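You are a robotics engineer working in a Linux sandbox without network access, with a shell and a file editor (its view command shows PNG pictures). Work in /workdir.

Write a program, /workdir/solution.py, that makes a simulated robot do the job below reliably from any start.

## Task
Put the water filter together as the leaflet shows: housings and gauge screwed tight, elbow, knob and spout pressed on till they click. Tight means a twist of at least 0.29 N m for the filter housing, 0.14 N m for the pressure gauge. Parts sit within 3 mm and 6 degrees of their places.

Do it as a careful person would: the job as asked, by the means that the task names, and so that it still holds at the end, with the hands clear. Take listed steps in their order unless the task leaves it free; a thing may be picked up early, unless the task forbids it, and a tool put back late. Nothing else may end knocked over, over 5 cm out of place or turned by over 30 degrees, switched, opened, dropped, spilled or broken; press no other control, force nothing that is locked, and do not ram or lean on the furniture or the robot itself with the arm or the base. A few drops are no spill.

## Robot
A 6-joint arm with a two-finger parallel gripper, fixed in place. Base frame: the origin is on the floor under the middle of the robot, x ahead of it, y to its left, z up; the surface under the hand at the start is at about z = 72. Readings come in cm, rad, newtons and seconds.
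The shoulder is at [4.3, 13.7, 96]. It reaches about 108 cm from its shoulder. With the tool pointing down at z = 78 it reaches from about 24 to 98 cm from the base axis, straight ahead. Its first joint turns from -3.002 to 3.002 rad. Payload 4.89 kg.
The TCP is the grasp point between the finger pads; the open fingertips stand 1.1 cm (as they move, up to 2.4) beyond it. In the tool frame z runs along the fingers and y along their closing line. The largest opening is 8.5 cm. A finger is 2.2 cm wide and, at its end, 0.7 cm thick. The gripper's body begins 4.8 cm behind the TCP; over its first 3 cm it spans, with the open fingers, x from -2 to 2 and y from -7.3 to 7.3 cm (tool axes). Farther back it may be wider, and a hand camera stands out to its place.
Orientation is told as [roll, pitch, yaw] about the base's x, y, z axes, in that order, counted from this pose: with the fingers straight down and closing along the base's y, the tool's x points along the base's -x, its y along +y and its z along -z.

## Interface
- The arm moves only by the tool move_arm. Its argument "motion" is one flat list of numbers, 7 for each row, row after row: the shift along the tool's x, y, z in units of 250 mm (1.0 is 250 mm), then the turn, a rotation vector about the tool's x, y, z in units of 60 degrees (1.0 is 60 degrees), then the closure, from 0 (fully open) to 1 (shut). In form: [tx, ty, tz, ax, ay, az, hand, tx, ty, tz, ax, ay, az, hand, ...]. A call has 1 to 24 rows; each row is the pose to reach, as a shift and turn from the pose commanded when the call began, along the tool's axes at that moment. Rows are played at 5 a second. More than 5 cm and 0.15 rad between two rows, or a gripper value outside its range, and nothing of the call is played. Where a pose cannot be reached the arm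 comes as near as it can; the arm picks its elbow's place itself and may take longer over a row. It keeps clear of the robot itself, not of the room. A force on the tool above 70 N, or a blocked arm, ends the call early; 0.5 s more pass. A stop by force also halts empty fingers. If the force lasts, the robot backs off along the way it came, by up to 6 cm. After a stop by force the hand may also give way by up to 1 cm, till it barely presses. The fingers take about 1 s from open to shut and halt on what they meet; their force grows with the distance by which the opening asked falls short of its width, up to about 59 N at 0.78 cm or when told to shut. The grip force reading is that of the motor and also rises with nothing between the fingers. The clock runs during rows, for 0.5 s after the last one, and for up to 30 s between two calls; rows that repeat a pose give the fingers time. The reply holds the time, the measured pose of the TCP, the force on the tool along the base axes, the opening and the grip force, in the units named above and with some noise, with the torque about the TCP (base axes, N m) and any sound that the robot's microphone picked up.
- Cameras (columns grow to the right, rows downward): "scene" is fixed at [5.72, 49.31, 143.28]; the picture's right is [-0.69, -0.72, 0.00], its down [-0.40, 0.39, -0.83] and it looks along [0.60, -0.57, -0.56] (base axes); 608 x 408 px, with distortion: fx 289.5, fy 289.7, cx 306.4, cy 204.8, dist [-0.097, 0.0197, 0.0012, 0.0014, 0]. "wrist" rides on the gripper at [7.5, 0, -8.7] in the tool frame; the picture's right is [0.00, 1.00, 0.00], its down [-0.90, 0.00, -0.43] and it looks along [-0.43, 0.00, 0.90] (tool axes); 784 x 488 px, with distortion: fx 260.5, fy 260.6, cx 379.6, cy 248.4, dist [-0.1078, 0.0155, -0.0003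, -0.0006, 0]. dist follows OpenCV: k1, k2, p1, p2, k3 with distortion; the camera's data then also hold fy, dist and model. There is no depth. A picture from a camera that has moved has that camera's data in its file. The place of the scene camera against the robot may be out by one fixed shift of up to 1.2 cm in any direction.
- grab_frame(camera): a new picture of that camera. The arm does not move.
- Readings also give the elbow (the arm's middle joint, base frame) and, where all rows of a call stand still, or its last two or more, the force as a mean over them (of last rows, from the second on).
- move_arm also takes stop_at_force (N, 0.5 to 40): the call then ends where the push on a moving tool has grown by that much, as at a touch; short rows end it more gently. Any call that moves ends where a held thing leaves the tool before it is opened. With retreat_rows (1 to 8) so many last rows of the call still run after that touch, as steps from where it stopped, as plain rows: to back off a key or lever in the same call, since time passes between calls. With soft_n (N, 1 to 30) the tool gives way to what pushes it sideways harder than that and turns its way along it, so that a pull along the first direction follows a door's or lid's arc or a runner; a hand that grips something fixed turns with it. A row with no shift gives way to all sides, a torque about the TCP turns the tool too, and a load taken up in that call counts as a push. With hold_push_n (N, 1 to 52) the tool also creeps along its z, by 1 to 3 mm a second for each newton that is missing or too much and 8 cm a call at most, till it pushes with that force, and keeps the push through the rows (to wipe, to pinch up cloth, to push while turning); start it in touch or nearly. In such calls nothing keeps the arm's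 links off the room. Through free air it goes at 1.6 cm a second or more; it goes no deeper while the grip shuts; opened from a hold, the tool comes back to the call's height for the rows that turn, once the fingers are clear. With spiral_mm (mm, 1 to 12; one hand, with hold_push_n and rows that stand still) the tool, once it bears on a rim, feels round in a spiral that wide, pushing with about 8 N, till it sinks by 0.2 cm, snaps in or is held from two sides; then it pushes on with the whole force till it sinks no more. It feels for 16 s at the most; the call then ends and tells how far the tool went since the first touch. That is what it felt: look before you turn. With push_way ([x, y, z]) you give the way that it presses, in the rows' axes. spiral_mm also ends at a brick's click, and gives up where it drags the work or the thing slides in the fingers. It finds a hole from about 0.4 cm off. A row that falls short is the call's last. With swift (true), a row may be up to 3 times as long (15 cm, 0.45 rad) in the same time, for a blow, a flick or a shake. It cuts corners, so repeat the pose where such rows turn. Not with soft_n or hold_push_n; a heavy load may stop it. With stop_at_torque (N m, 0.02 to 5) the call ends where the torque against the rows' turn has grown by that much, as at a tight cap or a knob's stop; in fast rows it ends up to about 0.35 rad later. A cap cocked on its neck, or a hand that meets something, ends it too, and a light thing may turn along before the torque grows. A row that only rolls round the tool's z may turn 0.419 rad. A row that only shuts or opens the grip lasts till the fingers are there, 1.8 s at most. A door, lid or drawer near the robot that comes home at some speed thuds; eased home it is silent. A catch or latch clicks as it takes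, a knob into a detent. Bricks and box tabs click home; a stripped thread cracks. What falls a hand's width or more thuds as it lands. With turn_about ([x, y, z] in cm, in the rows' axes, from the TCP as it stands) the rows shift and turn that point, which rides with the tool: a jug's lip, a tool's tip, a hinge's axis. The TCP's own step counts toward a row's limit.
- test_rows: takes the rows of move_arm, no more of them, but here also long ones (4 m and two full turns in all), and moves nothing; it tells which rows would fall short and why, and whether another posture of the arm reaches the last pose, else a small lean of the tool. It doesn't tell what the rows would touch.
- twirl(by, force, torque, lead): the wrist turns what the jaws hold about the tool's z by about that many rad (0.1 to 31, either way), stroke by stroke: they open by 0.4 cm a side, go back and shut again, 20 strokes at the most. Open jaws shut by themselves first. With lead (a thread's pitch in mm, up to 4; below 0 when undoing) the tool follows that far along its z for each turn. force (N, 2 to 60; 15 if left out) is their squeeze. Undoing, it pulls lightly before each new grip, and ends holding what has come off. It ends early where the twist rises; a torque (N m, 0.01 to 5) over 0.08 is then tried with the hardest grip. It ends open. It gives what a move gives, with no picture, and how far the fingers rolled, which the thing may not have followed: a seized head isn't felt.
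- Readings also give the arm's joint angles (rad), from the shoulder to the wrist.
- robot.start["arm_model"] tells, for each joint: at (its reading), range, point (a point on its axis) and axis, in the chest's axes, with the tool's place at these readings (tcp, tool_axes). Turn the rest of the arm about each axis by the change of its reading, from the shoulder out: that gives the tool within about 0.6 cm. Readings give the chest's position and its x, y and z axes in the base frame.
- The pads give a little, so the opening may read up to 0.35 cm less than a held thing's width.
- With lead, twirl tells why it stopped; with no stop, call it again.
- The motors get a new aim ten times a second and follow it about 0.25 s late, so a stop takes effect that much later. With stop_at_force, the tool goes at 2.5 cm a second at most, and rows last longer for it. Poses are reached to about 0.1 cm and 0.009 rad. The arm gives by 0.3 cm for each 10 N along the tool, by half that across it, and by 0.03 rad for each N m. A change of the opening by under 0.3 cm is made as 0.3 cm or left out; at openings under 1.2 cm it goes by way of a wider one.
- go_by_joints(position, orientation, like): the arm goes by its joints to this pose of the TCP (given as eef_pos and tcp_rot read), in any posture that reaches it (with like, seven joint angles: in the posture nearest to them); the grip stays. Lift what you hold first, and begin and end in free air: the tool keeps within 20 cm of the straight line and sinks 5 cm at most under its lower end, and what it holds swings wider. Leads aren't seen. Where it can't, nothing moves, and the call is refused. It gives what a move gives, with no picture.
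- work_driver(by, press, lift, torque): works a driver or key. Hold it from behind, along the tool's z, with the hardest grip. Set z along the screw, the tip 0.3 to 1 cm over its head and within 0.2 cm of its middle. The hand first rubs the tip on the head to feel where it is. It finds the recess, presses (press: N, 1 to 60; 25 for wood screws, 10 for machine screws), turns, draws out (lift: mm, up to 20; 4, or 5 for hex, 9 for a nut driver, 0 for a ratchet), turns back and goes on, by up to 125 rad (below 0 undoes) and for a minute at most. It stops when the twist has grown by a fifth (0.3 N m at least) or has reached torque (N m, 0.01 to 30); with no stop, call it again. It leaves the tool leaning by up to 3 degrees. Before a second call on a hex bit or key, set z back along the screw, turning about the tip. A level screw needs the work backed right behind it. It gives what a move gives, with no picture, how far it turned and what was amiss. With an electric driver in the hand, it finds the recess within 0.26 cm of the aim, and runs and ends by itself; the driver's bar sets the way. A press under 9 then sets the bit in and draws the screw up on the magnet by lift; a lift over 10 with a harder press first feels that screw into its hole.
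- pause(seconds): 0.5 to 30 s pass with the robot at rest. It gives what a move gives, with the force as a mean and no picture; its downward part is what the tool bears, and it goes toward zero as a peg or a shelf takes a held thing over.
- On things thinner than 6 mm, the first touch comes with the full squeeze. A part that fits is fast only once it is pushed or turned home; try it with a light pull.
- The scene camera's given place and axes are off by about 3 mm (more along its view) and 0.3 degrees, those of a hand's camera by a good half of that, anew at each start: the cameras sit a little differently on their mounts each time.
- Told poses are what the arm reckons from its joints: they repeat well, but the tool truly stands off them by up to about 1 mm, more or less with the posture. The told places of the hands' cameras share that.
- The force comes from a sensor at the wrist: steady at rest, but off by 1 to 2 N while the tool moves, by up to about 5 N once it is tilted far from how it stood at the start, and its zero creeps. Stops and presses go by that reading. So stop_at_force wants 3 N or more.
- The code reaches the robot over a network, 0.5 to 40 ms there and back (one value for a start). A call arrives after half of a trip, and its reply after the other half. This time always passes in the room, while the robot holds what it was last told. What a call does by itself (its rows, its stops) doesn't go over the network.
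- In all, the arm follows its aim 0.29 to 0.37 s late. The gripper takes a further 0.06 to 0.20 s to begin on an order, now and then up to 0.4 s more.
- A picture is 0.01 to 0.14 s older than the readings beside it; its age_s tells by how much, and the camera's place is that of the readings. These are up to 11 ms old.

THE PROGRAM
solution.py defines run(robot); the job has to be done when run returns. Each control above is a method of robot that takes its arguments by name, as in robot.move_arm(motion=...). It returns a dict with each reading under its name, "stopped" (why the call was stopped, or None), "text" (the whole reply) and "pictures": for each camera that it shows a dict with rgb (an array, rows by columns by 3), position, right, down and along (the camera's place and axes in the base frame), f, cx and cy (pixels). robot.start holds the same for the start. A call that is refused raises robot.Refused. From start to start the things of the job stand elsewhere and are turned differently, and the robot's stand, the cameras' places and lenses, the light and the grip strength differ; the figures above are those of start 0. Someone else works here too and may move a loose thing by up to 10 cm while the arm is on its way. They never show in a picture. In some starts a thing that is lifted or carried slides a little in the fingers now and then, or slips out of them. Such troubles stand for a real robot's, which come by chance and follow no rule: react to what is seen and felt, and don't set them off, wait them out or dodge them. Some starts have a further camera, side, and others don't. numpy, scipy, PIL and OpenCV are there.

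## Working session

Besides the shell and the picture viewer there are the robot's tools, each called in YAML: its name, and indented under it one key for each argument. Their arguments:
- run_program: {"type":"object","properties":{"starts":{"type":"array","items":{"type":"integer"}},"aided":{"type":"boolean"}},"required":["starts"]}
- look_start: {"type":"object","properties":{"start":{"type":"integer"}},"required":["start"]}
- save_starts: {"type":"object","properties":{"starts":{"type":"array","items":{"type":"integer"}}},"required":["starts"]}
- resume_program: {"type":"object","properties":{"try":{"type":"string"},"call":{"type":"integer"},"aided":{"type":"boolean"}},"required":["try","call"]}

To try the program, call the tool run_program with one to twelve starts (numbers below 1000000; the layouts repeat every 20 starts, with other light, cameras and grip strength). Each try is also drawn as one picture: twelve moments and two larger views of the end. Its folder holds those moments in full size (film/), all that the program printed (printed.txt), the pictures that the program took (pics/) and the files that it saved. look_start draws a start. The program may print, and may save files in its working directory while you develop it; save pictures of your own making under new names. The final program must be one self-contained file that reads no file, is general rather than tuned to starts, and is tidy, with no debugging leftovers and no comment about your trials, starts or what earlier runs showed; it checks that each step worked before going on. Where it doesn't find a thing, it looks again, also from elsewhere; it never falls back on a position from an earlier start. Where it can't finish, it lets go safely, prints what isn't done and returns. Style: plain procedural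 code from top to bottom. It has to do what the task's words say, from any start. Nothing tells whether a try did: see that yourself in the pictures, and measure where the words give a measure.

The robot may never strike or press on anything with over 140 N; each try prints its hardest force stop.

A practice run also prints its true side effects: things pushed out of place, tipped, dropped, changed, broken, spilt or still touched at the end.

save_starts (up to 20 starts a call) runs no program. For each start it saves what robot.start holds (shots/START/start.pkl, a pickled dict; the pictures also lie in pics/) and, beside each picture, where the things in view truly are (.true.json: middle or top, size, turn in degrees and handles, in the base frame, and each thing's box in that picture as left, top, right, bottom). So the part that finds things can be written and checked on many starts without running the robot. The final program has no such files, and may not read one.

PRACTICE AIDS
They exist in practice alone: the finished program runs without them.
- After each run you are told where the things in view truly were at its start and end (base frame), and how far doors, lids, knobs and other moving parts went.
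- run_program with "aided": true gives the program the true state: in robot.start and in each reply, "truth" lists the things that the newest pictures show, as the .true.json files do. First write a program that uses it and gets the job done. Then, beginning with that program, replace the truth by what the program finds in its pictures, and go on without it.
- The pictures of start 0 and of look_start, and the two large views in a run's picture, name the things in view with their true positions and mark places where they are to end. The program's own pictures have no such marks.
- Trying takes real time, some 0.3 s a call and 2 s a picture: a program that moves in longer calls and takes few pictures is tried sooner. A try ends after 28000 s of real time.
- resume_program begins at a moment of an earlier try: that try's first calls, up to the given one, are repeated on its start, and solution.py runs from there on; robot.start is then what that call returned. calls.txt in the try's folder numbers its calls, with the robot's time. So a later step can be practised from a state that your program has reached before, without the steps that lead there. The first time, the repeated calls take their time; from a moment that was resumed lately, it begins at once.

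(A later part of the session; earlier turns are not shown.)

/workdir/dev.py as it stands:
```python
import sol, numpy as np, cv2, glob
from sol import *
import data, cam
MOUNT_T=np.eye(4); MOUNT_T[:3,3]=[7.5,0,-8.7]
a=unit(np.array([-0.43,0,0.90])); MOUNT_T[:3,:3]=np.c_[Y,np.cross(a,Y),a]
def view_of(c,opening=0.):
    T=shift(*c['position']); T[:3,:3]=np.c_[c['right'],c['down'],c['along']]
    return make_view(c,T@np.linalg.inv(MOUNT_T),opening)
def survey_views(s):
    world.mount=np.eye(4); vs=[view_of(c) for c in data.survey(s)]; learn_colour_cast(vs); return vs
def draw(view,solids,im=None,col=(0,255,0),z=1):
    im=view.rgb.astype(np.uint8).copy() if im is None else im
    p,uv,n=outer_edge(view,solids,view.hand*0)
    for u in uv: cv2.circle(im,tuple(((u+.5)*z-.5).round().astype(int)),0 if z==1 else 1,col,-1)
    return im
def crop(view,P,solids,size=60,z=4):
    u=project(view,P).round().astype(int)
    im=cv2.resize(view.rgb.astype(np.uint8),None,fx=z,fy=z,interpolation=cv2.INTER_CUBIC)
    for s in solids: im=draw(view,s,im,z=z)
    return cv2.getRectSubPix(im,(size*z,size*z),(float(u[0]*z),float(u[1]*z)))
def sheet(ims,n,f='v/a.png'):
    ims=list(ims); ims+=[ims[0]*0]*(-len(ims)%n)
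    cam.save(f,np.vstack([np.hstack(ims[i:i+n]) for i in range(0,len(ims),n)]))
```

```bash
cd /workdir && ls runs | tail -5; grep -n "STEP" runs/022_start2/log.txt; awk '/STEP 6/{f=1} f' runs/022_start2/log.txt | grep -v '#   e' | cut -c1-200 | head -120
```

```text
018_start2
019_start2
020_start2
021_start2
022_start2
4:STEP 3 sediment call 143 cpu 0
72:STEP 4 carbon call 177 cpu 2
136:STEP 5 softener call 208 cpu 3
206:STEP 6 housing call 242 cpu 5
STEP 6 housing call 242 cpu 5
    #243 1  [73.18 1.08 91.45] r [0.29 -12.49 -15.70] F [-0.40 -0.40 -0.80] M [0.03 -0.10 0.02] w 0.0 49.2  
    #244 2  [73.17 1.10 95.00] r [0.29 -12.49 -15.70] F [-0.80 -0.20 -0.90] M [-0.01 -0.16 0.03] w 0.0 49.1  
    #245 11  [76.27 37.10 95.04] r [0.11 0.11 0.00] F [-0.10 0.60 0.10] M [-0.12 0.00 0.02] w 0.0 48.6  
    #246 2  [76.27 37.19 92.09] r [0.00 0.11 0.00] F [-0.40 0.40 1.00] M [-0.07 -0.04 0.02] w 0.0 49.3  
    #247 2  [76.16 37.25 92.04] r [0.00 0.11 0.00] F [-0.20 0.40 0.80] M [-0.09 -0.02 0.01] w 0.0 49.3  
    pic 18
    #249 7  [62.12 23.27 91.95] r [0.17 0.00 0.00] F [0.30 0.30 0.20] M [-0.04 0.08 0.02] w 0.0 48.7  
    pic 19
    #251 10  [62.13 51.30 91.97] r [0.17 0.00 0.00] F [-0.10 0.10 -0.20] M [-0.03 -0.02 0.01] w 0.0 49.1  
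    pic 20
INSPECT 1s housing c[67.22 37.16 78.88] tilt 0.1 head -0.4 ERR[-0.08 0.06 -0.12] ttilt 0.0 tyaw -88.0 merit 1.62 sup 0.62 agr 0.60 [18, 19, 20]
PLAN 3.1s hold [0.00 0.00 9.30] cost 0.01 tilt 0 spin 15 -> [74.59 18.26 76.90] tilt 0 spin 0
    #253 1  [62.12 51.29 91.97] r [0.17 0.00 0.00] F [0.10 -0.10 0.00] M [0.00 0.01 0.02] w 6.95 0.1  
    #254 5  [67.16 37.20 90.96] r [0.23 -0.17 14.78] F [-0.20 1.00 0.90] M [-0.14 -0.03 0.01] w 6.95 0.0  
    #255 2  [67.20 37.20 87.62] r [0.29 -0.11 14.73] F [0.20 -0.30 0.40] M [0.02 0.04 0.01] w 6.95 0.0  
    pic 21
HOVER True housing c[67.22 37.17 78.86] tilt 0.1 head -0.5 ERR[-0.08 0.07 -0.14] ttilt 0.0 tyaw -88.0 sup 0.59 21
    #257 2  [67.20 37.20 87.64] r [0.29 -0.17 14.73] F [0.00 0.00 0.60] M [-0.03 0.01 0.01] w 6.95 0.0  
    #258 9 {'stop_at_force': 5.0} [67.19 37.19 83.60] r [0.29 -0.11 14.73] F [-0.20 0.50 0.30] M [-0.09 -0.01 0.04] w 6.95 0.1  
    #259 7 {'stop_at_force': 3.5} [67.22 37.24 82.60] r [0.29 -0.11 14.73] F [-0.50 -0.50 0.70] M [0.05 -0.07 0.03] w 6.95 0.0  
    #260 1  [67.22 37.23 82.61] r [0.29 -0.17 14.73] F [-0.30 -0.70 1.00] M [-0.01 -0.06 0.03] w 5.47 15.4  
    #261 3  [67.18 37.22 85.57] r [0.29 -0.17 14.73] F [0.30 -0.30 -1.50] M [0.05 0.04 0.01] w 5.47 15.4  
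    #262 5  [67.13 37.17 102.98] r [0.29 -0.17 14.73] F [0.40 0.00 0.00] M [-0.02 0.05 0.01] w 5.47 15.4  
    #263 6  [74.47 18.26 102.90] r [0.23 -0.11 -0.11] F [0.40 -0.20 -1.60] M [0.01 0.07 0.01] w 5.47 15.5  
    #264 3  [74.49 18.31 98.93] r [0.11 -0.11 -0.11] F [-0.10 -0.30 0.00] M [0.02 -0.02 0.04] w 5.47 15.3  
    #265 2  [74.66 18.23 99.02] r [0.11 -0.11 -0.11] F [-0.50 0.50 -0.70] M [-0.09 -0.06 0.02] w 5.47 15.5  
    pic 22
GRIP 22 sup 0.38680222506475537 d [0.10 -0.00 -0.07] rot [0.01 -0.53 0.00] 
   nominal housing c[74.62 18.23 95.24] tilt 0.1 head -15.2 ERR[0.02 0.03 -0.26] ttilt 1.0 tyaw -103.0 
   fitted  housing c[74.52 18.23 95.31] tilt 0.4 head -15.2 ERR[-0.08 0.03 -0.19] ttilt 1.0 tyaw -103.0
    #267 2  [74.80 18.21 98.95] r [0.29 0.40 -0.11] F [0.00 -0.80 -1.60] M [0.12 0.02 0.00] w 5.47 15.3  
    #268 1  [74.71 18.29 98.09] r [0.29 0.40 -0.11] F [0.30 -0.40 -0.70] M [0.04 0.06 0.00] w 5.43 15.5  
    #269 1  [74.79 18.25 98.03] r [0.29 0.40 -0.11] F [0.30 -0.80 -0.30] M [0.12 0.05 0.02] w 5.43 15.5  
    #270 1  [74.68 18.20 98.08] r [0.29 0.40 -0.11] F [0.40 0.40 -0.50] M [-0.07 0.07 0.04] w 5.43 15.4  
    #271 1  [74.79 18.25 98.07] r [0.29 0.40 -0.11] F [-0.30 -0.40 -0.10] M [0.04 -0.02 0.03] w 5.43 15.4  
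    #272 9 {'stop_at_force': 3.5} [74.77 18.30 97.16] r [0.29 0.29 -0.11] F [-0.20 -1.00 -0.40] M [0.12 -0.04 0.02] w 5.43 14.9  
    #273 20 {'stop_at_force': 4.0} [74.80 18.33 87.66] r [0.29 0.29 -0.11] F [0.00 -0.30 -0.10] M [0.05 0.01 0.01] w 5.43 15.1  
    #274 9 {'stop_at_force': 3.5} [74.75 18.22 86.92] r [0.29 0.40 -0.11] F [-0.10 -0.40 0.90] M [0.02 0.02 0.02] w 5.43 17.1 stopped in row 9: the force on the tool changed by as much a 
    #275 1 {'stop_at_torque': 0.12} [74.76 18.22 86.92] r [0.29 0.40 -6.02] F [-1.50 -2.90 1.40] M [0.02 0.02 0.08] w 5.43 16.6  
    #276 1  [74.80 18.30 86.93] r [0.29 0.40 -6.02] F [-0.30 0.00 0.80] M [0.00 -0.02 0.04] w 6.27 0.1  
    #277 14  [74.64 18.38 89.39] r [0.00 -0.17 79.93] F [0.10 -0.20 -0.10] M [0.02 0.02 0.02] w 6.27 0.0  
    #278 2  [74.56 18.19 89.47] r [0.00 -0.17 79.93] F [0.00 -0.60 0.40] M [0.10 0.01 0.02] w 6.27 0.2  
    #279 1  [74.63 18.20 89.48] r [-0.11 0.34 79.93] F [2.90 -1.20 1.00] M [0.06 -0.06 0.03] w 5.51 17.1  
    #280 20 {'stop_at_torque': 0.12} [74.62 18.26 89.39] r [0.00 0.11 -53.69] F [2.60 2.60 2.90] M [-0.04 0.13 0.07] w 5.51 17.6  
    #281 4 {'stop_at_torque': 0.12} [74.64 18.27 89.36] r [0.00 0.23 -80.21] F [2.40 2.20 3.30] M [0.01 0.11 0.07] w 5.51 17.9  
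    #282 1  [74.64 18.27 89.36] r [-0.11 0.23 -80.21] F [0.10 -0.10 0.60] M [0.01 0.02 0.02] w 6.35 0.0  
    #283 20  [74.65 18.19 89.32] r [-0.23 0.00 53.00] F [-0.20 0.00 0.40] M [0.00 -0.02 0.02] w 6.35 0.1  
    #284 5  [74.66 18.19 89.33] r [-0.23 0.00 79.58] F [-0.50 -0.40 0.40] M [0.03 -0.05 0.02] w 6.35 0.1  
    #285 2  [74.56 18.25 89.24] r [-0.17 0.00 79.98] F [0.60 -0.70 0.40] M [0.07 0.09 0.02] w 6.35 0.1  
    #286 1  [74.66 18.23 89.25] r [0.11 -0.11 79.98] F [3.00 -1.10 0.20] M [0.01 -0.03 0.02] w 5.51 17.3  
    #287 20 {'stop_at_torque': 0.12} [74.63 18.23 89.15] r [0.11 -0.23 -53.23] F [3.50 -0.60 0.30] M [-0.03 0.05 0.08] w 5.51 16.7  
    #288 4 {'stop_at_torque': 0.12} [74.63 18.23 89.13] r [0.11 -0.11 -80.10] F [3.00 -0.40 0.30] M [-0.08 -0.01 0.07] w 5.51 16.8  
    #289 1  [74.48 18.29 89.10] r [0.11 -0.11 -80.10] F [0.50 -0.30 0.70] M [0.03 0.05 0.04] w 6.35 0.0  
    #290 20  [74.50 18.31 89.13] r [-0.11 0.11 53.17] F [0.10 0.20 0.80] M [-0.04 0.03 0.02] w 6.35 0.0  
    #291 5  [74.50 18.31 89.14] r [-0.11 0.06 79.87] F [0.50 0.10 0.20] M [-0.04 0.08 0.02] w 6.35 0.0  
    #292 2  [74.57 18.17 89.14] r [-0.11 0.11 79.81] F [0.70 0.40 0.10] M [-0.08 0.11 0.00] w 6.35 0.0  
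    #293 1  [74.65 18.16 89.17] r [0.17 -0.11 79.81] F [3.20 -1.20 2.40] M [0.03 0.05 0.02] w 5.59 17.4  
    #294 20 {'stop_at_torque': 0.12} [74.60 18.26 89.03] r [0.00 0.23 -53.29] F [2.20 1.70 1.00] M [0.13 0.01 0.06] w 5.59 17.9  
    #295 4 {'stop_at_torque': 0.12} [74.62 18.27 89.01] r [0.00 0.17 -79.98] F [2.40 2.70 1.20] M [0.00 -0.04 0.07] w 5.59 18.0  
    #296 1  [74.57 18.19 88.99] r [0.00 0.17 -79.98] F [0.90 -0.10 0.00] M [0.00 0.14 0.02] w 6.35 0.1  
    #297 20  [74.58 18.21 89.01] r [0.11 0.23 53.29] F [-0.10 0.20 0.10] M [-0.04 0.00 0.03] w 6.35 0.0  
    #298 5  [74.58 18.21 89.01] r [0.17 0.23 79.81] F [0.30 -0.40 0.70] M [0.03 0.05 0.01] w 6.35 0.0  
    #299 1  [74.66 18.22 89.04] r [0.11 0.23 79.81] F [0.70 0.00 0.70] M [-0.02 0.07 0.01] w 5.51 17.7  
    #300 20 {'stop_at_torque': 0.12} [74.66 18.21 88.93] r [0.06 0.23 -53.23] F [-0.20 0.50 0.60] M [-0.10 -0.02 0.08] w 5.51 17.0  
    #301 4 {'stop_at_torque': 0.12} [74.66 18.21 88.90] r [0.11 0.11 -79.81] F [-0.30 -0.10 0.80] M [-0.02 -0.04 0.06] w 5.51 16.7  
    #302 1  [74.66 18.21 88.91] r [0.11 0.11 -80.33] F [-0.40 0.10 1.20] M [-0.03 -0.04 0.01] w 6.27 0.1  
    #303 20  [74.64 18.18 88.90] r [0.23 0.00 53.06] F [0.50 -0.10 0.00] M [0.01 0.09 0.01] w 6.27 0.1  
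    #304 5  [74.65 18.19 88.90] r [0.17 0.00 79.81] F [0.20 -0.10 0.00] M [0.00 0.02 0.00] w 6.27 0.0  
    #305 1  [74.66 18.19 88.92] r [0.17 0.00 79.81] F [0.20 -0.30 0.00] M [0.01 0.02 -0.01] w 5.55 17.3  
    #306 20 {'stop_at_torque': 0.12} [74.64 18.23 88.79] r [0.11 0.23 -53.29] F [0.60 0.60 0.70] M [-0.11 0.06 0.08] w 5.55 16.7  
    #307 4 {'stop_at_torque': 0.12} [74.64 18.24 88.77] r [0.00 0.00 -79.93] F [1.20 0.00 0.40] M [-0.05 0.11 0.07] w 5.55 17.0  
    #308 1  [74.64 18.24 88.77] r [0.00 0.00 -79.93] F [0.80 0.20 0.40] M [-0.05 0.12 0.02] w 6.35 0.0  
    #309 20  [74.61 18.20 88.73] r [0.23 0.00 53.23] F [0.10 0.00 0.80] M [0.00 0.03 0.02] w 6.35 0.1  
    #310 5  [74.62 18.21 88.74] r [0.23 0.00 80.10] F [0.60 0.10 0.80] M [-0.04 0.10 0.02] w 6.35 0.0  
    #311 1  [74.64 18.21 88.75] r [0.11 0.00 80.10] F [0.10 -0.30 0.60] M [0.02 0.00 0.03] w 5.59 17.8  
    #312 20 {'stop_at_torque': 0.12} [74.64 18.23 88.63] r [0.11 0.00 -53.29] F [-0.90 -0.50 1.30] M [0.05 -0.03 0.06] w 5.59 17.6  
    #313 4 {'stop_at_torque': 0.12} [74.65 18.23 88.61] r [0.00 0.00 -80.10] F [-1.30 0.70 -0.40] M [-0.04 -0.19 0.05] w 5.59 18.4  
    #314 1  [74.66 18.23 88.61] r [-0.40 0.29 -80.10] F [-0.30 0.70 -0.30] M [-0.11 -0.02 0.02] w 6.35 0.0  
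    #315 20  [74.63 18.19 88.61] r [0.11 0.34 53.23] F [0.50 -0.30 0.80] M [0.03 0.06 0.02] w 6.35 0.1  
    #316 5  [74.62 18.19 88.62] r [0.11 -0.11 79.93] F [-0.10 0.10 0.00] M [-0.03 0.00 0.01] w 6.35 0.1  
    #317 1  [74.64 18.19 88.63] r [0.00 -0.11 79.93] F [1.40 -0.40 0.10] M [0.09 0.34 0.05] w 5.55 17.2  
    #318 20 {'stop_at_torque': 0.12} [74.65 18.21 88.54] r [0.11 0.11 -38.62] F [0.40 -0.40 0.30] M [0.06 0.00 -0.35] w 5.55 18.9 stopped in row 20: the torque grew by the amount asked; the  
    #319 7 {'stop_at_torque': 0.12} [74.64 18.22 88.54] r [0.11 0.11 -39.25] F [0.20 -0.70 1.00] M [0.08 0.03 -0.37] w 5.55 18.3 stopped in row 2: the torque grew by the amount asked; the c 
    #320 6 {'stop_at_torque': 0.12} [74.66 18.20 88.54] r [0.00 0.11 -40.62] F [1.20 -0.90 0.30] M [0.09 0.16 -0.34] w 5.55 19.9 stopped in row 2: the torque grew by the amount asked; the c 
    #321 6 {'stop_at_torque': 0.12} [74.66 18.20 88.55] r [0.00 0.11 -41.48] F [0.80 -0.10 0.30] M [-0.01 0.06 -0.40] w 5.55 19.5 stopped in row 2: the torque grew by the amount asked; the c 
    #322 6 {'stop_at_torque': 0.12} [74.65 18.21 88.55] r [0.00 0.11 -42.69] F [0.50 -0.10 0.50] M [0.02 0.03 -0.32] w 5.59 20.6 stopped in row 2: the torque grew by the amount asked; the c 
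    #323 6 {'stop_at_torque': 0.12} [74.65 18.22 88.55] r [0.00 0.06 -43.72] F [0.50 0.60 0.40] M [-0.07 0.03 -0.34] w 5.59 21.6 stopped in row 2: the torque grew by the amount asked; the c 
    #324 6 {'stop_at_torque': 0.12} [74.65 18.22 88.56] r [0.00 0.11 -44.29] F [0.90 0.80 0.60] M [-0.12 0.10 -0.38] w 5.59 21.3 stopped in row 2: the torque grew by the amount asked; the c 
    #325 6 {'stop_at_torque': 0.12} [74.65 18.22 88.56] r [0.00 0.11 -45.21] F [0.20 -0.50 0.90] M [0.04 0.04 -0.40] w 5.59 21.4 stopped in row 2: the torque grew by the amount asked; the c 
    #326 6 {'stop_at_torque': 0.12} [74.66 18.20 88.57] r [0.00 0.11 -46.01] F [1.50 -0.10 0.30] M [-0.05 0.17 -0.40] w 5.59 20.3 stopped in row 2: the torque grew by the amount asked; the c 
    #327 5 {'stop_at_torque': 0.12} [74.66 18.21 88.57] r [0.00 0.11 -47.21] F [0.40 -0.10 0.60] M [0.02 0.06 -0.47] w 5.59 21.0 stopped in row 2: the torque grew by the amount asked; the c 
    #328 5 {'stop_at_torque': 0.12} [74.66 18.21 88.57] r [0.00 0.11 -48.59] F [0.80 -0.30 0.80] M [0.03 0.08 -0.47] w 5.59 20.9 stopped in row 2: the torque grew by the amount asked; the c 
    #329 5 {'stop_at_torque': 0.12} [74.65 18.21 88.59] r [0.00 0.11 -49.39] F [0.50 1.30 0.10] M [-0.21 -0.04 -0.03] w 5.55 17.7 stopped in row 2: the torque grew by the amount asked; the c 
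    #330 5 {'stop_at_torque': 0.12} [74.64 18.24 88.59] r [0.00 0.11 -53.00] F [-1.30 1.10 1.60] M [0.04 0.09 -0.11] w 5.51 16.2 stopped in row 3: the torque grew by the amount asked; the c 
    #331 4 {'stop_at_torque': 0.12} [74.65 18.23 88.59] r [0.00 0.11 -55.18] F [-0.70 -0.60 1.10] M [0.18 -0.17 -0.25] w 5.55 16.1 stopped in row 2: the torque grew by the amount asked; the c 
    #332 4 {'stop_at_torque': 0.12} [74.64 18.23 88.59] r [0.00 0.11 -56.21] F [0.20 0.20 0.20] M [-0.04 -0.09 -0.33] w 5.55 16.2 stopped in row 2: the torque grew by the amount asked; the c 
    #333 4 {'stop_at_torque': 0.12} [74.65 18.23 88.59] r [0.00 0.11 -56.89] F [-0.30 0.10 1.30] M [0.13 -0.07 -0.34] w 5.55 17.6 stopped in row 2: the torque grew by the amount asked; the c 
    #334 4 {'stop_at_torque': 0.12} [74.64 18.23 88.59] r [0.00 0.11 -57.41] F [1.60 0.70 0.00] M [-0.18 0.40 -0.33] w 5.55 17.4 stopped in row 2: the torque grew by the amount asked; the c 
    #335 4 {'stop_at_torque': 0.12} [74.65 18.23 88.59] r [0.00 0.11 -58.27] F [-0.20 0.10 0.40] M [-0.02 0.11 -0.38] w 5.55 17.4 stopped in row 2: the torque grew by the amount asked; the c 
    #336 4 {'stop_at_torque': 0.12} [74.64 18.24 88.59] r [0.00 0.11 -59.30] F [0.60 0.40 1.00] M [-0.07 0.17 -0.07] w 5.55 16.8 stopped in row 2: the torque grew by the amount asked; the c 
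    #337 4 {'stop_at_torque': 0.12} [74.64 18.24 88.59] r [0.00 0.11 -61.31] F [1.20 0.00 0.80] M [-0.05 0.20 -0.06] w 5.55 17.6 stopped in row 3: the torque grew by the amount asked; the c 
    #338 3 {'stop_at_torque': 0.12} [74.65 18.23 88.58] r [0.11 0.11 -64.57] F [0.20 0.00 -0.30] M [-0.03 0.02 -0.52] w 5.55 17.7 stopped in row 3: the torque grew by the amount asked; the c 
    #339 3 {'stop_at_torque': 0.12} [74.64 18.25 88.58] r [0.00 0.17 -65.60] F [0.70 0.20 1.30] M [-0.05 0.11 -0.49] w 5.55 19.0 stopped in row 2: the torque grew by the amount asked; the c 
    #340 3 {'stop_at_torque': 0.12} [74.62 18.28 88.57] r [0.06 0.23 -66.41] F [0.60 -0.20 0.20] M [0.02 0.08 -0.44] w 5.55 18.6 stopped in row 2: the torque grew by the amount asked; the c 
    #341 3 {'stop_at_torque': 0.12} [74.61 18.30 88.56] r [0.11 0.29 -67.21] F [0.20 -0.10 0.50] M [0.15 0.09 -0.35] w 5.51 19.3 stopped in row 2: the torque grew by the amount asked; the c 
    #342 2 {'stop_at_torque': 0.12} [74.63 18.27 88.57] r [0.11 0.29 -68.18] F [1.20 -0.50 0.20] M [0.01 0.13 -0.48] w 5.51 20.1 stopped in row 2: the torque grew by the amount asked; the c 
    #343 2 {'stop_at_torque': 0.12} [74.62 18.28 88.57] r [0.11 0.29 -68.87] F [1.30 -0.80 0.40] M [0.05 0.16 -0.31] w 5.51 21.0 stopped in row 2: the torque grew by the amount asked; the c 
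    #344 2 {'stop_at_torque': 0.12} [74.62 18.27 88.58] r [0.00 0.29 -69.61] F [0.10 0.20 0.10] M [0.03 0.11 -0.26] w 5.55 21.1 stopped in row 2: the torque grew by the amount asked; the c 
    #345 2 {'stop_at_torque': 0.12} [74.64 18.24 88.58] r [0.00 0.29 -70.19] F [0.60 -0.40 0.90] M [0.00 0.05 -0.26] w 5.55 21.5 stopped in row 2: the torque grew by the amount asked; the c 
    #346 2 {'stop_at_torque': 0.12} [74.64 18.24 88.58] r [-0.11 0.29 -70.70] F [0.00 -0.30 0.80] M [0.00 0.03 -0.30] w 5.55 21.6 stopped in row 2: the torque grew by the amount asked; the c 
    #347 2 {'stop_at_torque': 0.12} [74.63 18.26 88.58] r [-0.11 0.40 -71.39] F [-0.10 1.70 0.40] M [-0.09 0.06 -0.29] w 5.55 21.5 stopped in row 2: the torque grew by the amount asked; the c 
    #348 2 {'stop_at_torque': 0.12} [74.64 18.24 88.58] r [-0.11 0.40 -71.91] F [-0.20 1.20 0.50] M [-0.03 0.01 -0.32] w 5.55 22.6 stopped in row 2: the torque grew by the amount asked; the c 
    #349 2 {'stop_at_torque': 0.12} [74.64 18.24 88.58] r [-0.17 0.40 -72.82] F [-0.30 0.30 0.50] M [-0.01 0.02 -0.33] w 5.55 22.9 stopped in row 2: the torque grew by the amount asked; the c 
    #350 2 {'stop_at_torque': 0.12} [74.64 18.24 88.58] r [-0.23 0.52 -73.68] F [0.10 -0.10 1.50] M [0.05 0.05 -0.38] w 5.55 22.9 stopped in row 2: the torque grew by the amount asked; the c 
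    #351 1 {'stop_at_torque': 0.12} [74.66 18.21 88.60] r [-0.17 0.52 -74.08] F [0.10 0.10 0.50] M [0.09 0.05 -0.38] w 5.59 23.2 stopped in row 1: the torque grew by the amount asked; the c 
    #352 1 {'stop_at_torque': 0.12} [74.66 18.21 88.60] r [-0.17 0.63 -75.11] F [0.10 0.30 0.70] M [-0.04 0.06 -0.39] w 5.59 23.4 stopped in row 1: the torque grew by the amount asked; the c 
    #353 1 {'stop_at_torque': 0.12} [74.66 18.22 88.60] r [-0.23 0.57 -75.80] F [-0.70 0.80 0.20] M [0.01 -0.02 -0.37] w 5.59 23.0 stopped in row 1: the torque grew by the amount asked; the c 
    #354 1 {'stop_at_torque': 0.12} [74.65 18.23 88.60] r [-0.17 0.57 -76.60] F [0.00 1.10 0.00] M [-0.01 0.07 -0.40] w 5.59 22.7 stopped in row 1: the torque grew by the amount asked; the c 
    #355 1 {'stop_at_torque': 0.12} [74.66 18.24 88.60] r [-0.23 0.63 -77.58] F [1.20 1.70 0.70] M [-0.06 0.03 -0.44] w 5.59 22.1 stopped in row 1: the torque grew by the amount asked; the c 
```

```bash
cd /workdir && sed -n 240,330p runs/022_start2/calls.txt | cut -c1-150
```

```text
240 405.8 s move_arm
241 406.9 s move_arm
242 407.9 s move_arm
243 409.6 s move_arm
244 410.8 s move_arm
245 414.5 s move_arm
246 415.6 s move_arm
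247 417.5 s move_arm
248 417.5 s grab_frame
249 419.7 s move_arm
250 419.7 s grab_frame
251 422.4 s move_arm
252 422.4 s grab_frame
253 427.6 s move_arm
254 429.3 s move_arm
255 430.4 s move_arm
256 430.4 s grab_frame
257 431.6 s move_arm
258 434.1 s move_arm
259 436.1 s move_arm
260 437.4 s move_arm
261 438.6 s move_arm
262 440.4 s move_arm
263 442.2 s move_arm
264 443.5 s move_arm
265 444.5 s move_arm
266 444.5 s grab_frame
267 445.7 s move_arm
268 446.6 s move_arm
269 447.4 s move_arm
270 448.3 s move_arm
271 449.1 s move_arm
272 451.6 s move_arm
273 456.3 s move_arm
274 458.6 s move_arm
275 459.4 s move_arm
276 460.7 s move_arm
277 464.2 s move_arm
278 465.2 s move_arm
279 466.5 s move_arm
280 471.1 s move_arm
281 472.6 s move_arm
282 474.1 s move_arm
283 478.7 s move_arm
284 480.4 s move_arm
285 481.4 s move_arm
286 482.5 s move_arm
287 489.2 s move_arm
288 490.6 s move_arm
289 491.7 s move_arm
290 496.4 s move_arm
291 498.0 s move_arm
292 499.1 s move_arm
293 500.1 s move_arm
294 507.2 s move_arm
295 508.6 s move_arm
296 509.7 s move_arm
297 514.4 s move_arm
298 516.0 s move_arm
299 517.5 s move_arm
300 522.9 s move_arm
301 524.4 s move_arm
302 525.4 s move_arm
303 530.1 s move_arm
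304 531.8 s move_arm
305 532.8 s move_arm
306 540.3 s move_arm
307 541.7 s move_arm
308 543.0 s move_arm
309 547.6 s move_arm
310 549.3 s move_arm
311 551.2 s move_arm
312 556.3 s move_arm
313 557.8 s move_arm
314 558.9 s move_arm
315 563.5 s move_arm
316 565.2 s move_arm
317 566.7 s move_arm
318 571.0 s move_arm
319 571.9 s move_arm
320 572.7 s move_arm
321 573.6 s move_arm
322 574.4 s move_arm
323 575.3 s move_arm
324 576.2 s move_arm
325 577.0 s move_arm
326 577.9 s move_arm
327 578.8 s move_arm
328 579.6 s move_arm
329 580.5 s move_arm
330 581.5 s move_arm
```

```bash
cd /workdir && grep -m2 "torque grew" runs/022_start2/log.txt | cut -c1-50; cat off.py; cat sheet.py; head -c 1500 all_truth.txt; ls runs/022_start2
```

```text
    #318 20 {'stop_at_torque': 0.12} [74.65 18.21 
    #319 7 {'stop_at_torque': 0.12} [74.64 18.22 8
"""offline access to a run"""
import sol, numpy as np, cv2, glob, pickle, cam, sys, copy, time
from sol import *
from dev import crop, sheet, draw
f2=lambda v:'['+' '.join('%.2f'%x for x in np.ravel(v))+']'
class Run:
    def __init__(s,pre):
        s.d=sorted(glob.glob('/workdir/runs/'+pre+'*'))[-1]; s.snaps=pickle.load(open(s.d+'/snap.pk','rb')); s.V={v['n']:v for v in pickle.load(open(s.d+'/views.pk','rb'))}
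        s.files=sorted(f for f in glob.glob(s.d+'/pics/*wrist.png') if not f.split('/')[-1].startswith('000'))
    def view(s,n):
        v=s.V[n]; r=make_view(cam.load(s.files[n-1]),v['tool'],v['opening']); r.n=n; r.truth=v['truth']; return r
    def load(s,snap):
        vars(world).update(copy.deepcopy(snap['world'])); arm.held=None; arm.pose,arm.opening=snap['arm']; arm.reply={'gripper_width':arm.opening}
        part=snap.get('part') or snap['held']
        if part is not None:
            same=[p for p in world.parts if p.kind==part.kind]
            part=min(same,key=lambda p:abs(p.pose-part.pose).sum()) if same else part
            if snap['held'] is not None: arm.held=part
        return part,[s.view(n) for n in snap.get('views',[])]
    def tagged(s,tag,kind=None): return [x for x in s.snaps if x['tag']==tag and (kind is None or (x.get('part') or x['held']).kind==kind)]
import cv2,glob,numpy as np,sys
# usage: sheet.py [run-prefix|-] first last [crop]
a=sys.argv[1:]
d=sorted(glob.glob('runs/'+(a[0] if a and a[0]!='-' else '')+'*'))[-1]
fs=sorted(glob.glob(d+'/pics/*wrist.png'))
fs=fs[int(a[1]):int(a[2])] if len(a)>2 else fs[1:]
crop=a[3] if len(a)>3 else 'c'
ims=[]
for f in fs:
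    im=cv2.imread(f)
    im=im[100:400,190:590].copy() if crop=='c' else cv2.resize(im,(523,325),interpolation=cv2.INTER_AREA)
    cv2.putText(im,f.split('/')[-1][:-10],(4,16),0,.55,(0,255,255),2); ims.append(im)
n=4 if crop=='c' else 3
ims+=[ims[0]*0]*(-len(ims)%n)
cv2.imwrite('v/a.png',np.vstack([np.hstack(ims[i:i+n]) for i in range(0,len(ims),n)])); print(d,len(fs))
== 0 [52.58, 19.32, 106.91] [0.0, 0.0, 0.0] [-0.01, -0.01, 96.0] []
  carbon cartridge    [72.8, -20.7, 77.8] [3.9, 3.9, 10.5] -150.0 0 72.6 
  filter base         [81.6, 14.9, 75.4] [28.0, 14.0, 6.8] -91.0 0 72.0 
  filter housing      [56.4, 21.3, 74.8] [5.6, 5.6, 12.9] -161.0 90 72.0 
  filter housing      [76.4, 42.9, 79.0] [5.6, 5.6, 12.9] -87.0 0 72.6 
  filter housing      [77.6, 50.5, 75.4] [5.6, 5.6, 12.9] -108.0 90 72.6 
  housing seal        [68.0, 49.6, 73.6] [5.8, 5.8, 0.5] -87.0 0 73.4 
  housing seal        [68.4, 42.5, 73.6] [5.8, 5.8, 0.5] -87.0 0 73.4 
  housing seal        [68.7, 35.4, 73.6] [5.8, 5.8, 0.5] -87.0 0 73.4 
  inlet elbow         [67.2, 12.4, 72.9] [3.3, 2.0, 3.2] 160.0 90 71.8 
  pressure gauge      [87.6, -20.6, 73.6] [4.0, 4.0, 3.4] 65.0 60 70.7 
  sediment cartridge  [78.5, -8.3, 77.8] [3.9, 3.9, 10.5] -18.0 0 72.6 
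  softener cartridge  [67.9, 21.3, 77.2] [3.9, 3.9, 10.5] 59.0 0 72.0 
  swan spout          [78.8, -30.9, 72.8] [2.2, 7.1, 13.8] 174.0 93 71.3 
  valve knob          [67.4, -7.6, 73.7] [3.0, 3.0, 2.2] -1.0 0 72.6 
== 1 [33.1, 35.24, 97.68] [0.0, 0.0, -0.002] [-0.01, -0.01, 96.0] []
  carbon cartridge    [87.4, -32.5, 77.2] [3.9, 3.9, 10.5] 150.0 0 72.0 
  filter base         [86.3, 11.8, 75.4] [28.0, 14.0, 6.8] -88.0 0 72.0 
  filter housing      [56.1, 22.2, 74.8] [5.6, 5.6, 12.9] 90.0 90 72.0 
  filter housing      [82.2, 42.4, 79.0] [5.6, 5.6, 12.9] -90.0 0 72.6 
  filter housing      [89.8, 42.8, 75.4] [5.6, 5.6, 12.9] 84.0calls.txt
film
film.png
log.txt
pics
printed.txt
snap.pk
solution.py
views.pk
```

```bash
cd /workdir && cat > solution.py <<'E'
import numpy as np
def run(robot):
    def t(name,step,n=6,**k):
        rows=[[*(np.array(step[:3])*i/25),*(np.array(step[3:])*i/(np.pi/3)),0] for i in range(1,n+1)]
        t0=robot.pause(seconds=0.5)['time']
        try:
            r=robot.move_arm(motion=np.ravel(rows).tolist(),**k); print(name,'ok',round(r['time']-t0,2),r['tcp_rot'],r['eef_pos'])
        except robot.Refused as e: print(name,'refused',str(e)[:150])
    t('pure',[0,0,0,0,0,0.4],3)
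    t('z.02',[0,0,0.02,0,0,-0.4])
    t('z.02 stop',[0,0,0.02,0,0,0.4],stop_at_torque=0.12)
    t('xy.02',[0.02,0,0.02,0,0,-0.4])
    t('xy.2',[0.2,0,0.02,0,0,0.4])
    t('tilt',[0,0,0,0.002,0,-0.4])
    t('fast',[4.8,0,0,0,0,0.145],3)
    t('swift',[-9,0,0,0,0,0.3],2,swift=True)
E
```

```text
(no output)
```

run_program:
  starts: [2]

```text
start 2: the program ran to its end; ended at 19 s after 16 calls; force stops 0; side effects: none; picture: runs/023_start2/film.png
truly, at the start (base frame, cm): filter base middle [71.8, 9.4, 75.4], turned -90.0 degrees; housing seal middle [59.0, 43.9, 73.6], turned -88.0 degrees; sediment cartridge middle [58.2, -37.4, 77.2], turned 45.0 degrees; housing seal middle [59.3, 36.8, 73.6], turned -88.0 degrees; carbon cartridge middle [74.6, -27.3, 77.8], turned -170.0 degrees; housing seal middle [59.5, 29.7, 73.6], turned -88.0 degrees; softener cartridge middle [92.5, -13.9, 77.2], turned -165.0 degrees; filter housing middle [74.7, 37.7, 75.4], turned -119.0 degrees; filter housing middle [67.3, 37.1, 79.0], turned -88.0 degrees; filter housing middle [54.3, 14.9, 74.8], turned 152.0 degrees; inlet elbow middle [82.7, -31.4, 72.9], turned 92.0 degrees; pressure gauge middle [55.7, -0.6, 73.7], turned -73.0 degrees; valve knob middle [70.7, -14.1, 73.7], turned -156.0 degrees; swan spout middle [62.7, -15.0, 73.4], turned -38.0 degrees; draining tray middle [63.7, -20.6, 72.9], turned -90.0 degrees; leaflet middle [89.2, 12.4, 85.3], turned -90.0 degrees
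truly, at the end (base frame, cm): filter base middle [71.8, 9.4, 75.4], turned -90.0 degrees; housing seal middle [59.0, 43.9, 73.6], turned -88.0 degrees; sediment cartridge middle [58.2, -37.4, 77.2], turned 45.0 degrees; housing seal middle [59.3, 36.8, 73.6], turned -88.0 degrees; carbon cartridge middle [74.6, -27.3, 77.8], turned -170.0 degrees; housing seal middle [59.5, 29.7, 73.6], turned -88.0 degrees; softener cartridge middle [92.5, -13.9, 77.2], turned -165.0 degrees; filter housing middle [74.7, 37.7, 75.4], turned -119.0 degrees; filter housing middle [67.3, 37.1, 79.0], turned -88.0 degrees; filter housing middle [54.3, 14.9, 74.8], turned 152.0 degrees; inlet elbow middle [82.7, -31.4, 72.9], turned 92.0 degrees; pressure gauge middle [55.7, -0.6, 73.7], turned -73.0 degrees; valve knob middle [70.7, -14.1, 73.7], turned -156.0 degrees; swan spout middle [62.7, -15.0, 73.4], turned -38.0 degrees; draining tray middle [63.7, -20.6, 72.9], turned -90.0 degrees; leaflet middle [89.2, 12.4, 85.3], turned -90.0 degrees
pure ok 1.3 [0.0, -0.002, -1.205] [56.56, -5.41, 101.51]
z.02 ok 1.9 [0.002, -0.002, 1.203] [56.59, -5.4, 101.4]
z.02 stop ok 1.8 [0.0, -0.002, -1.199] [56.57, -5.4, 101.23]
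xy.02 ok 1.9 [0.002, -0.003, 1.199] [56.49, -5.35, 101.14]
xy.2 refused row 1 steps farther than a row can; nothing moved
tilt ok 1.5 [-0.007, 0.007, 2.69] [56.52, -5.23, 101.14]
fast ok 1.2 [-0.001, 0.001, 2.25] [69.54, -11.56, 101.11]
swift ok 1.1 [-0.014, 0.002, 1.653] [58.05, 2.44, 101.1]
```

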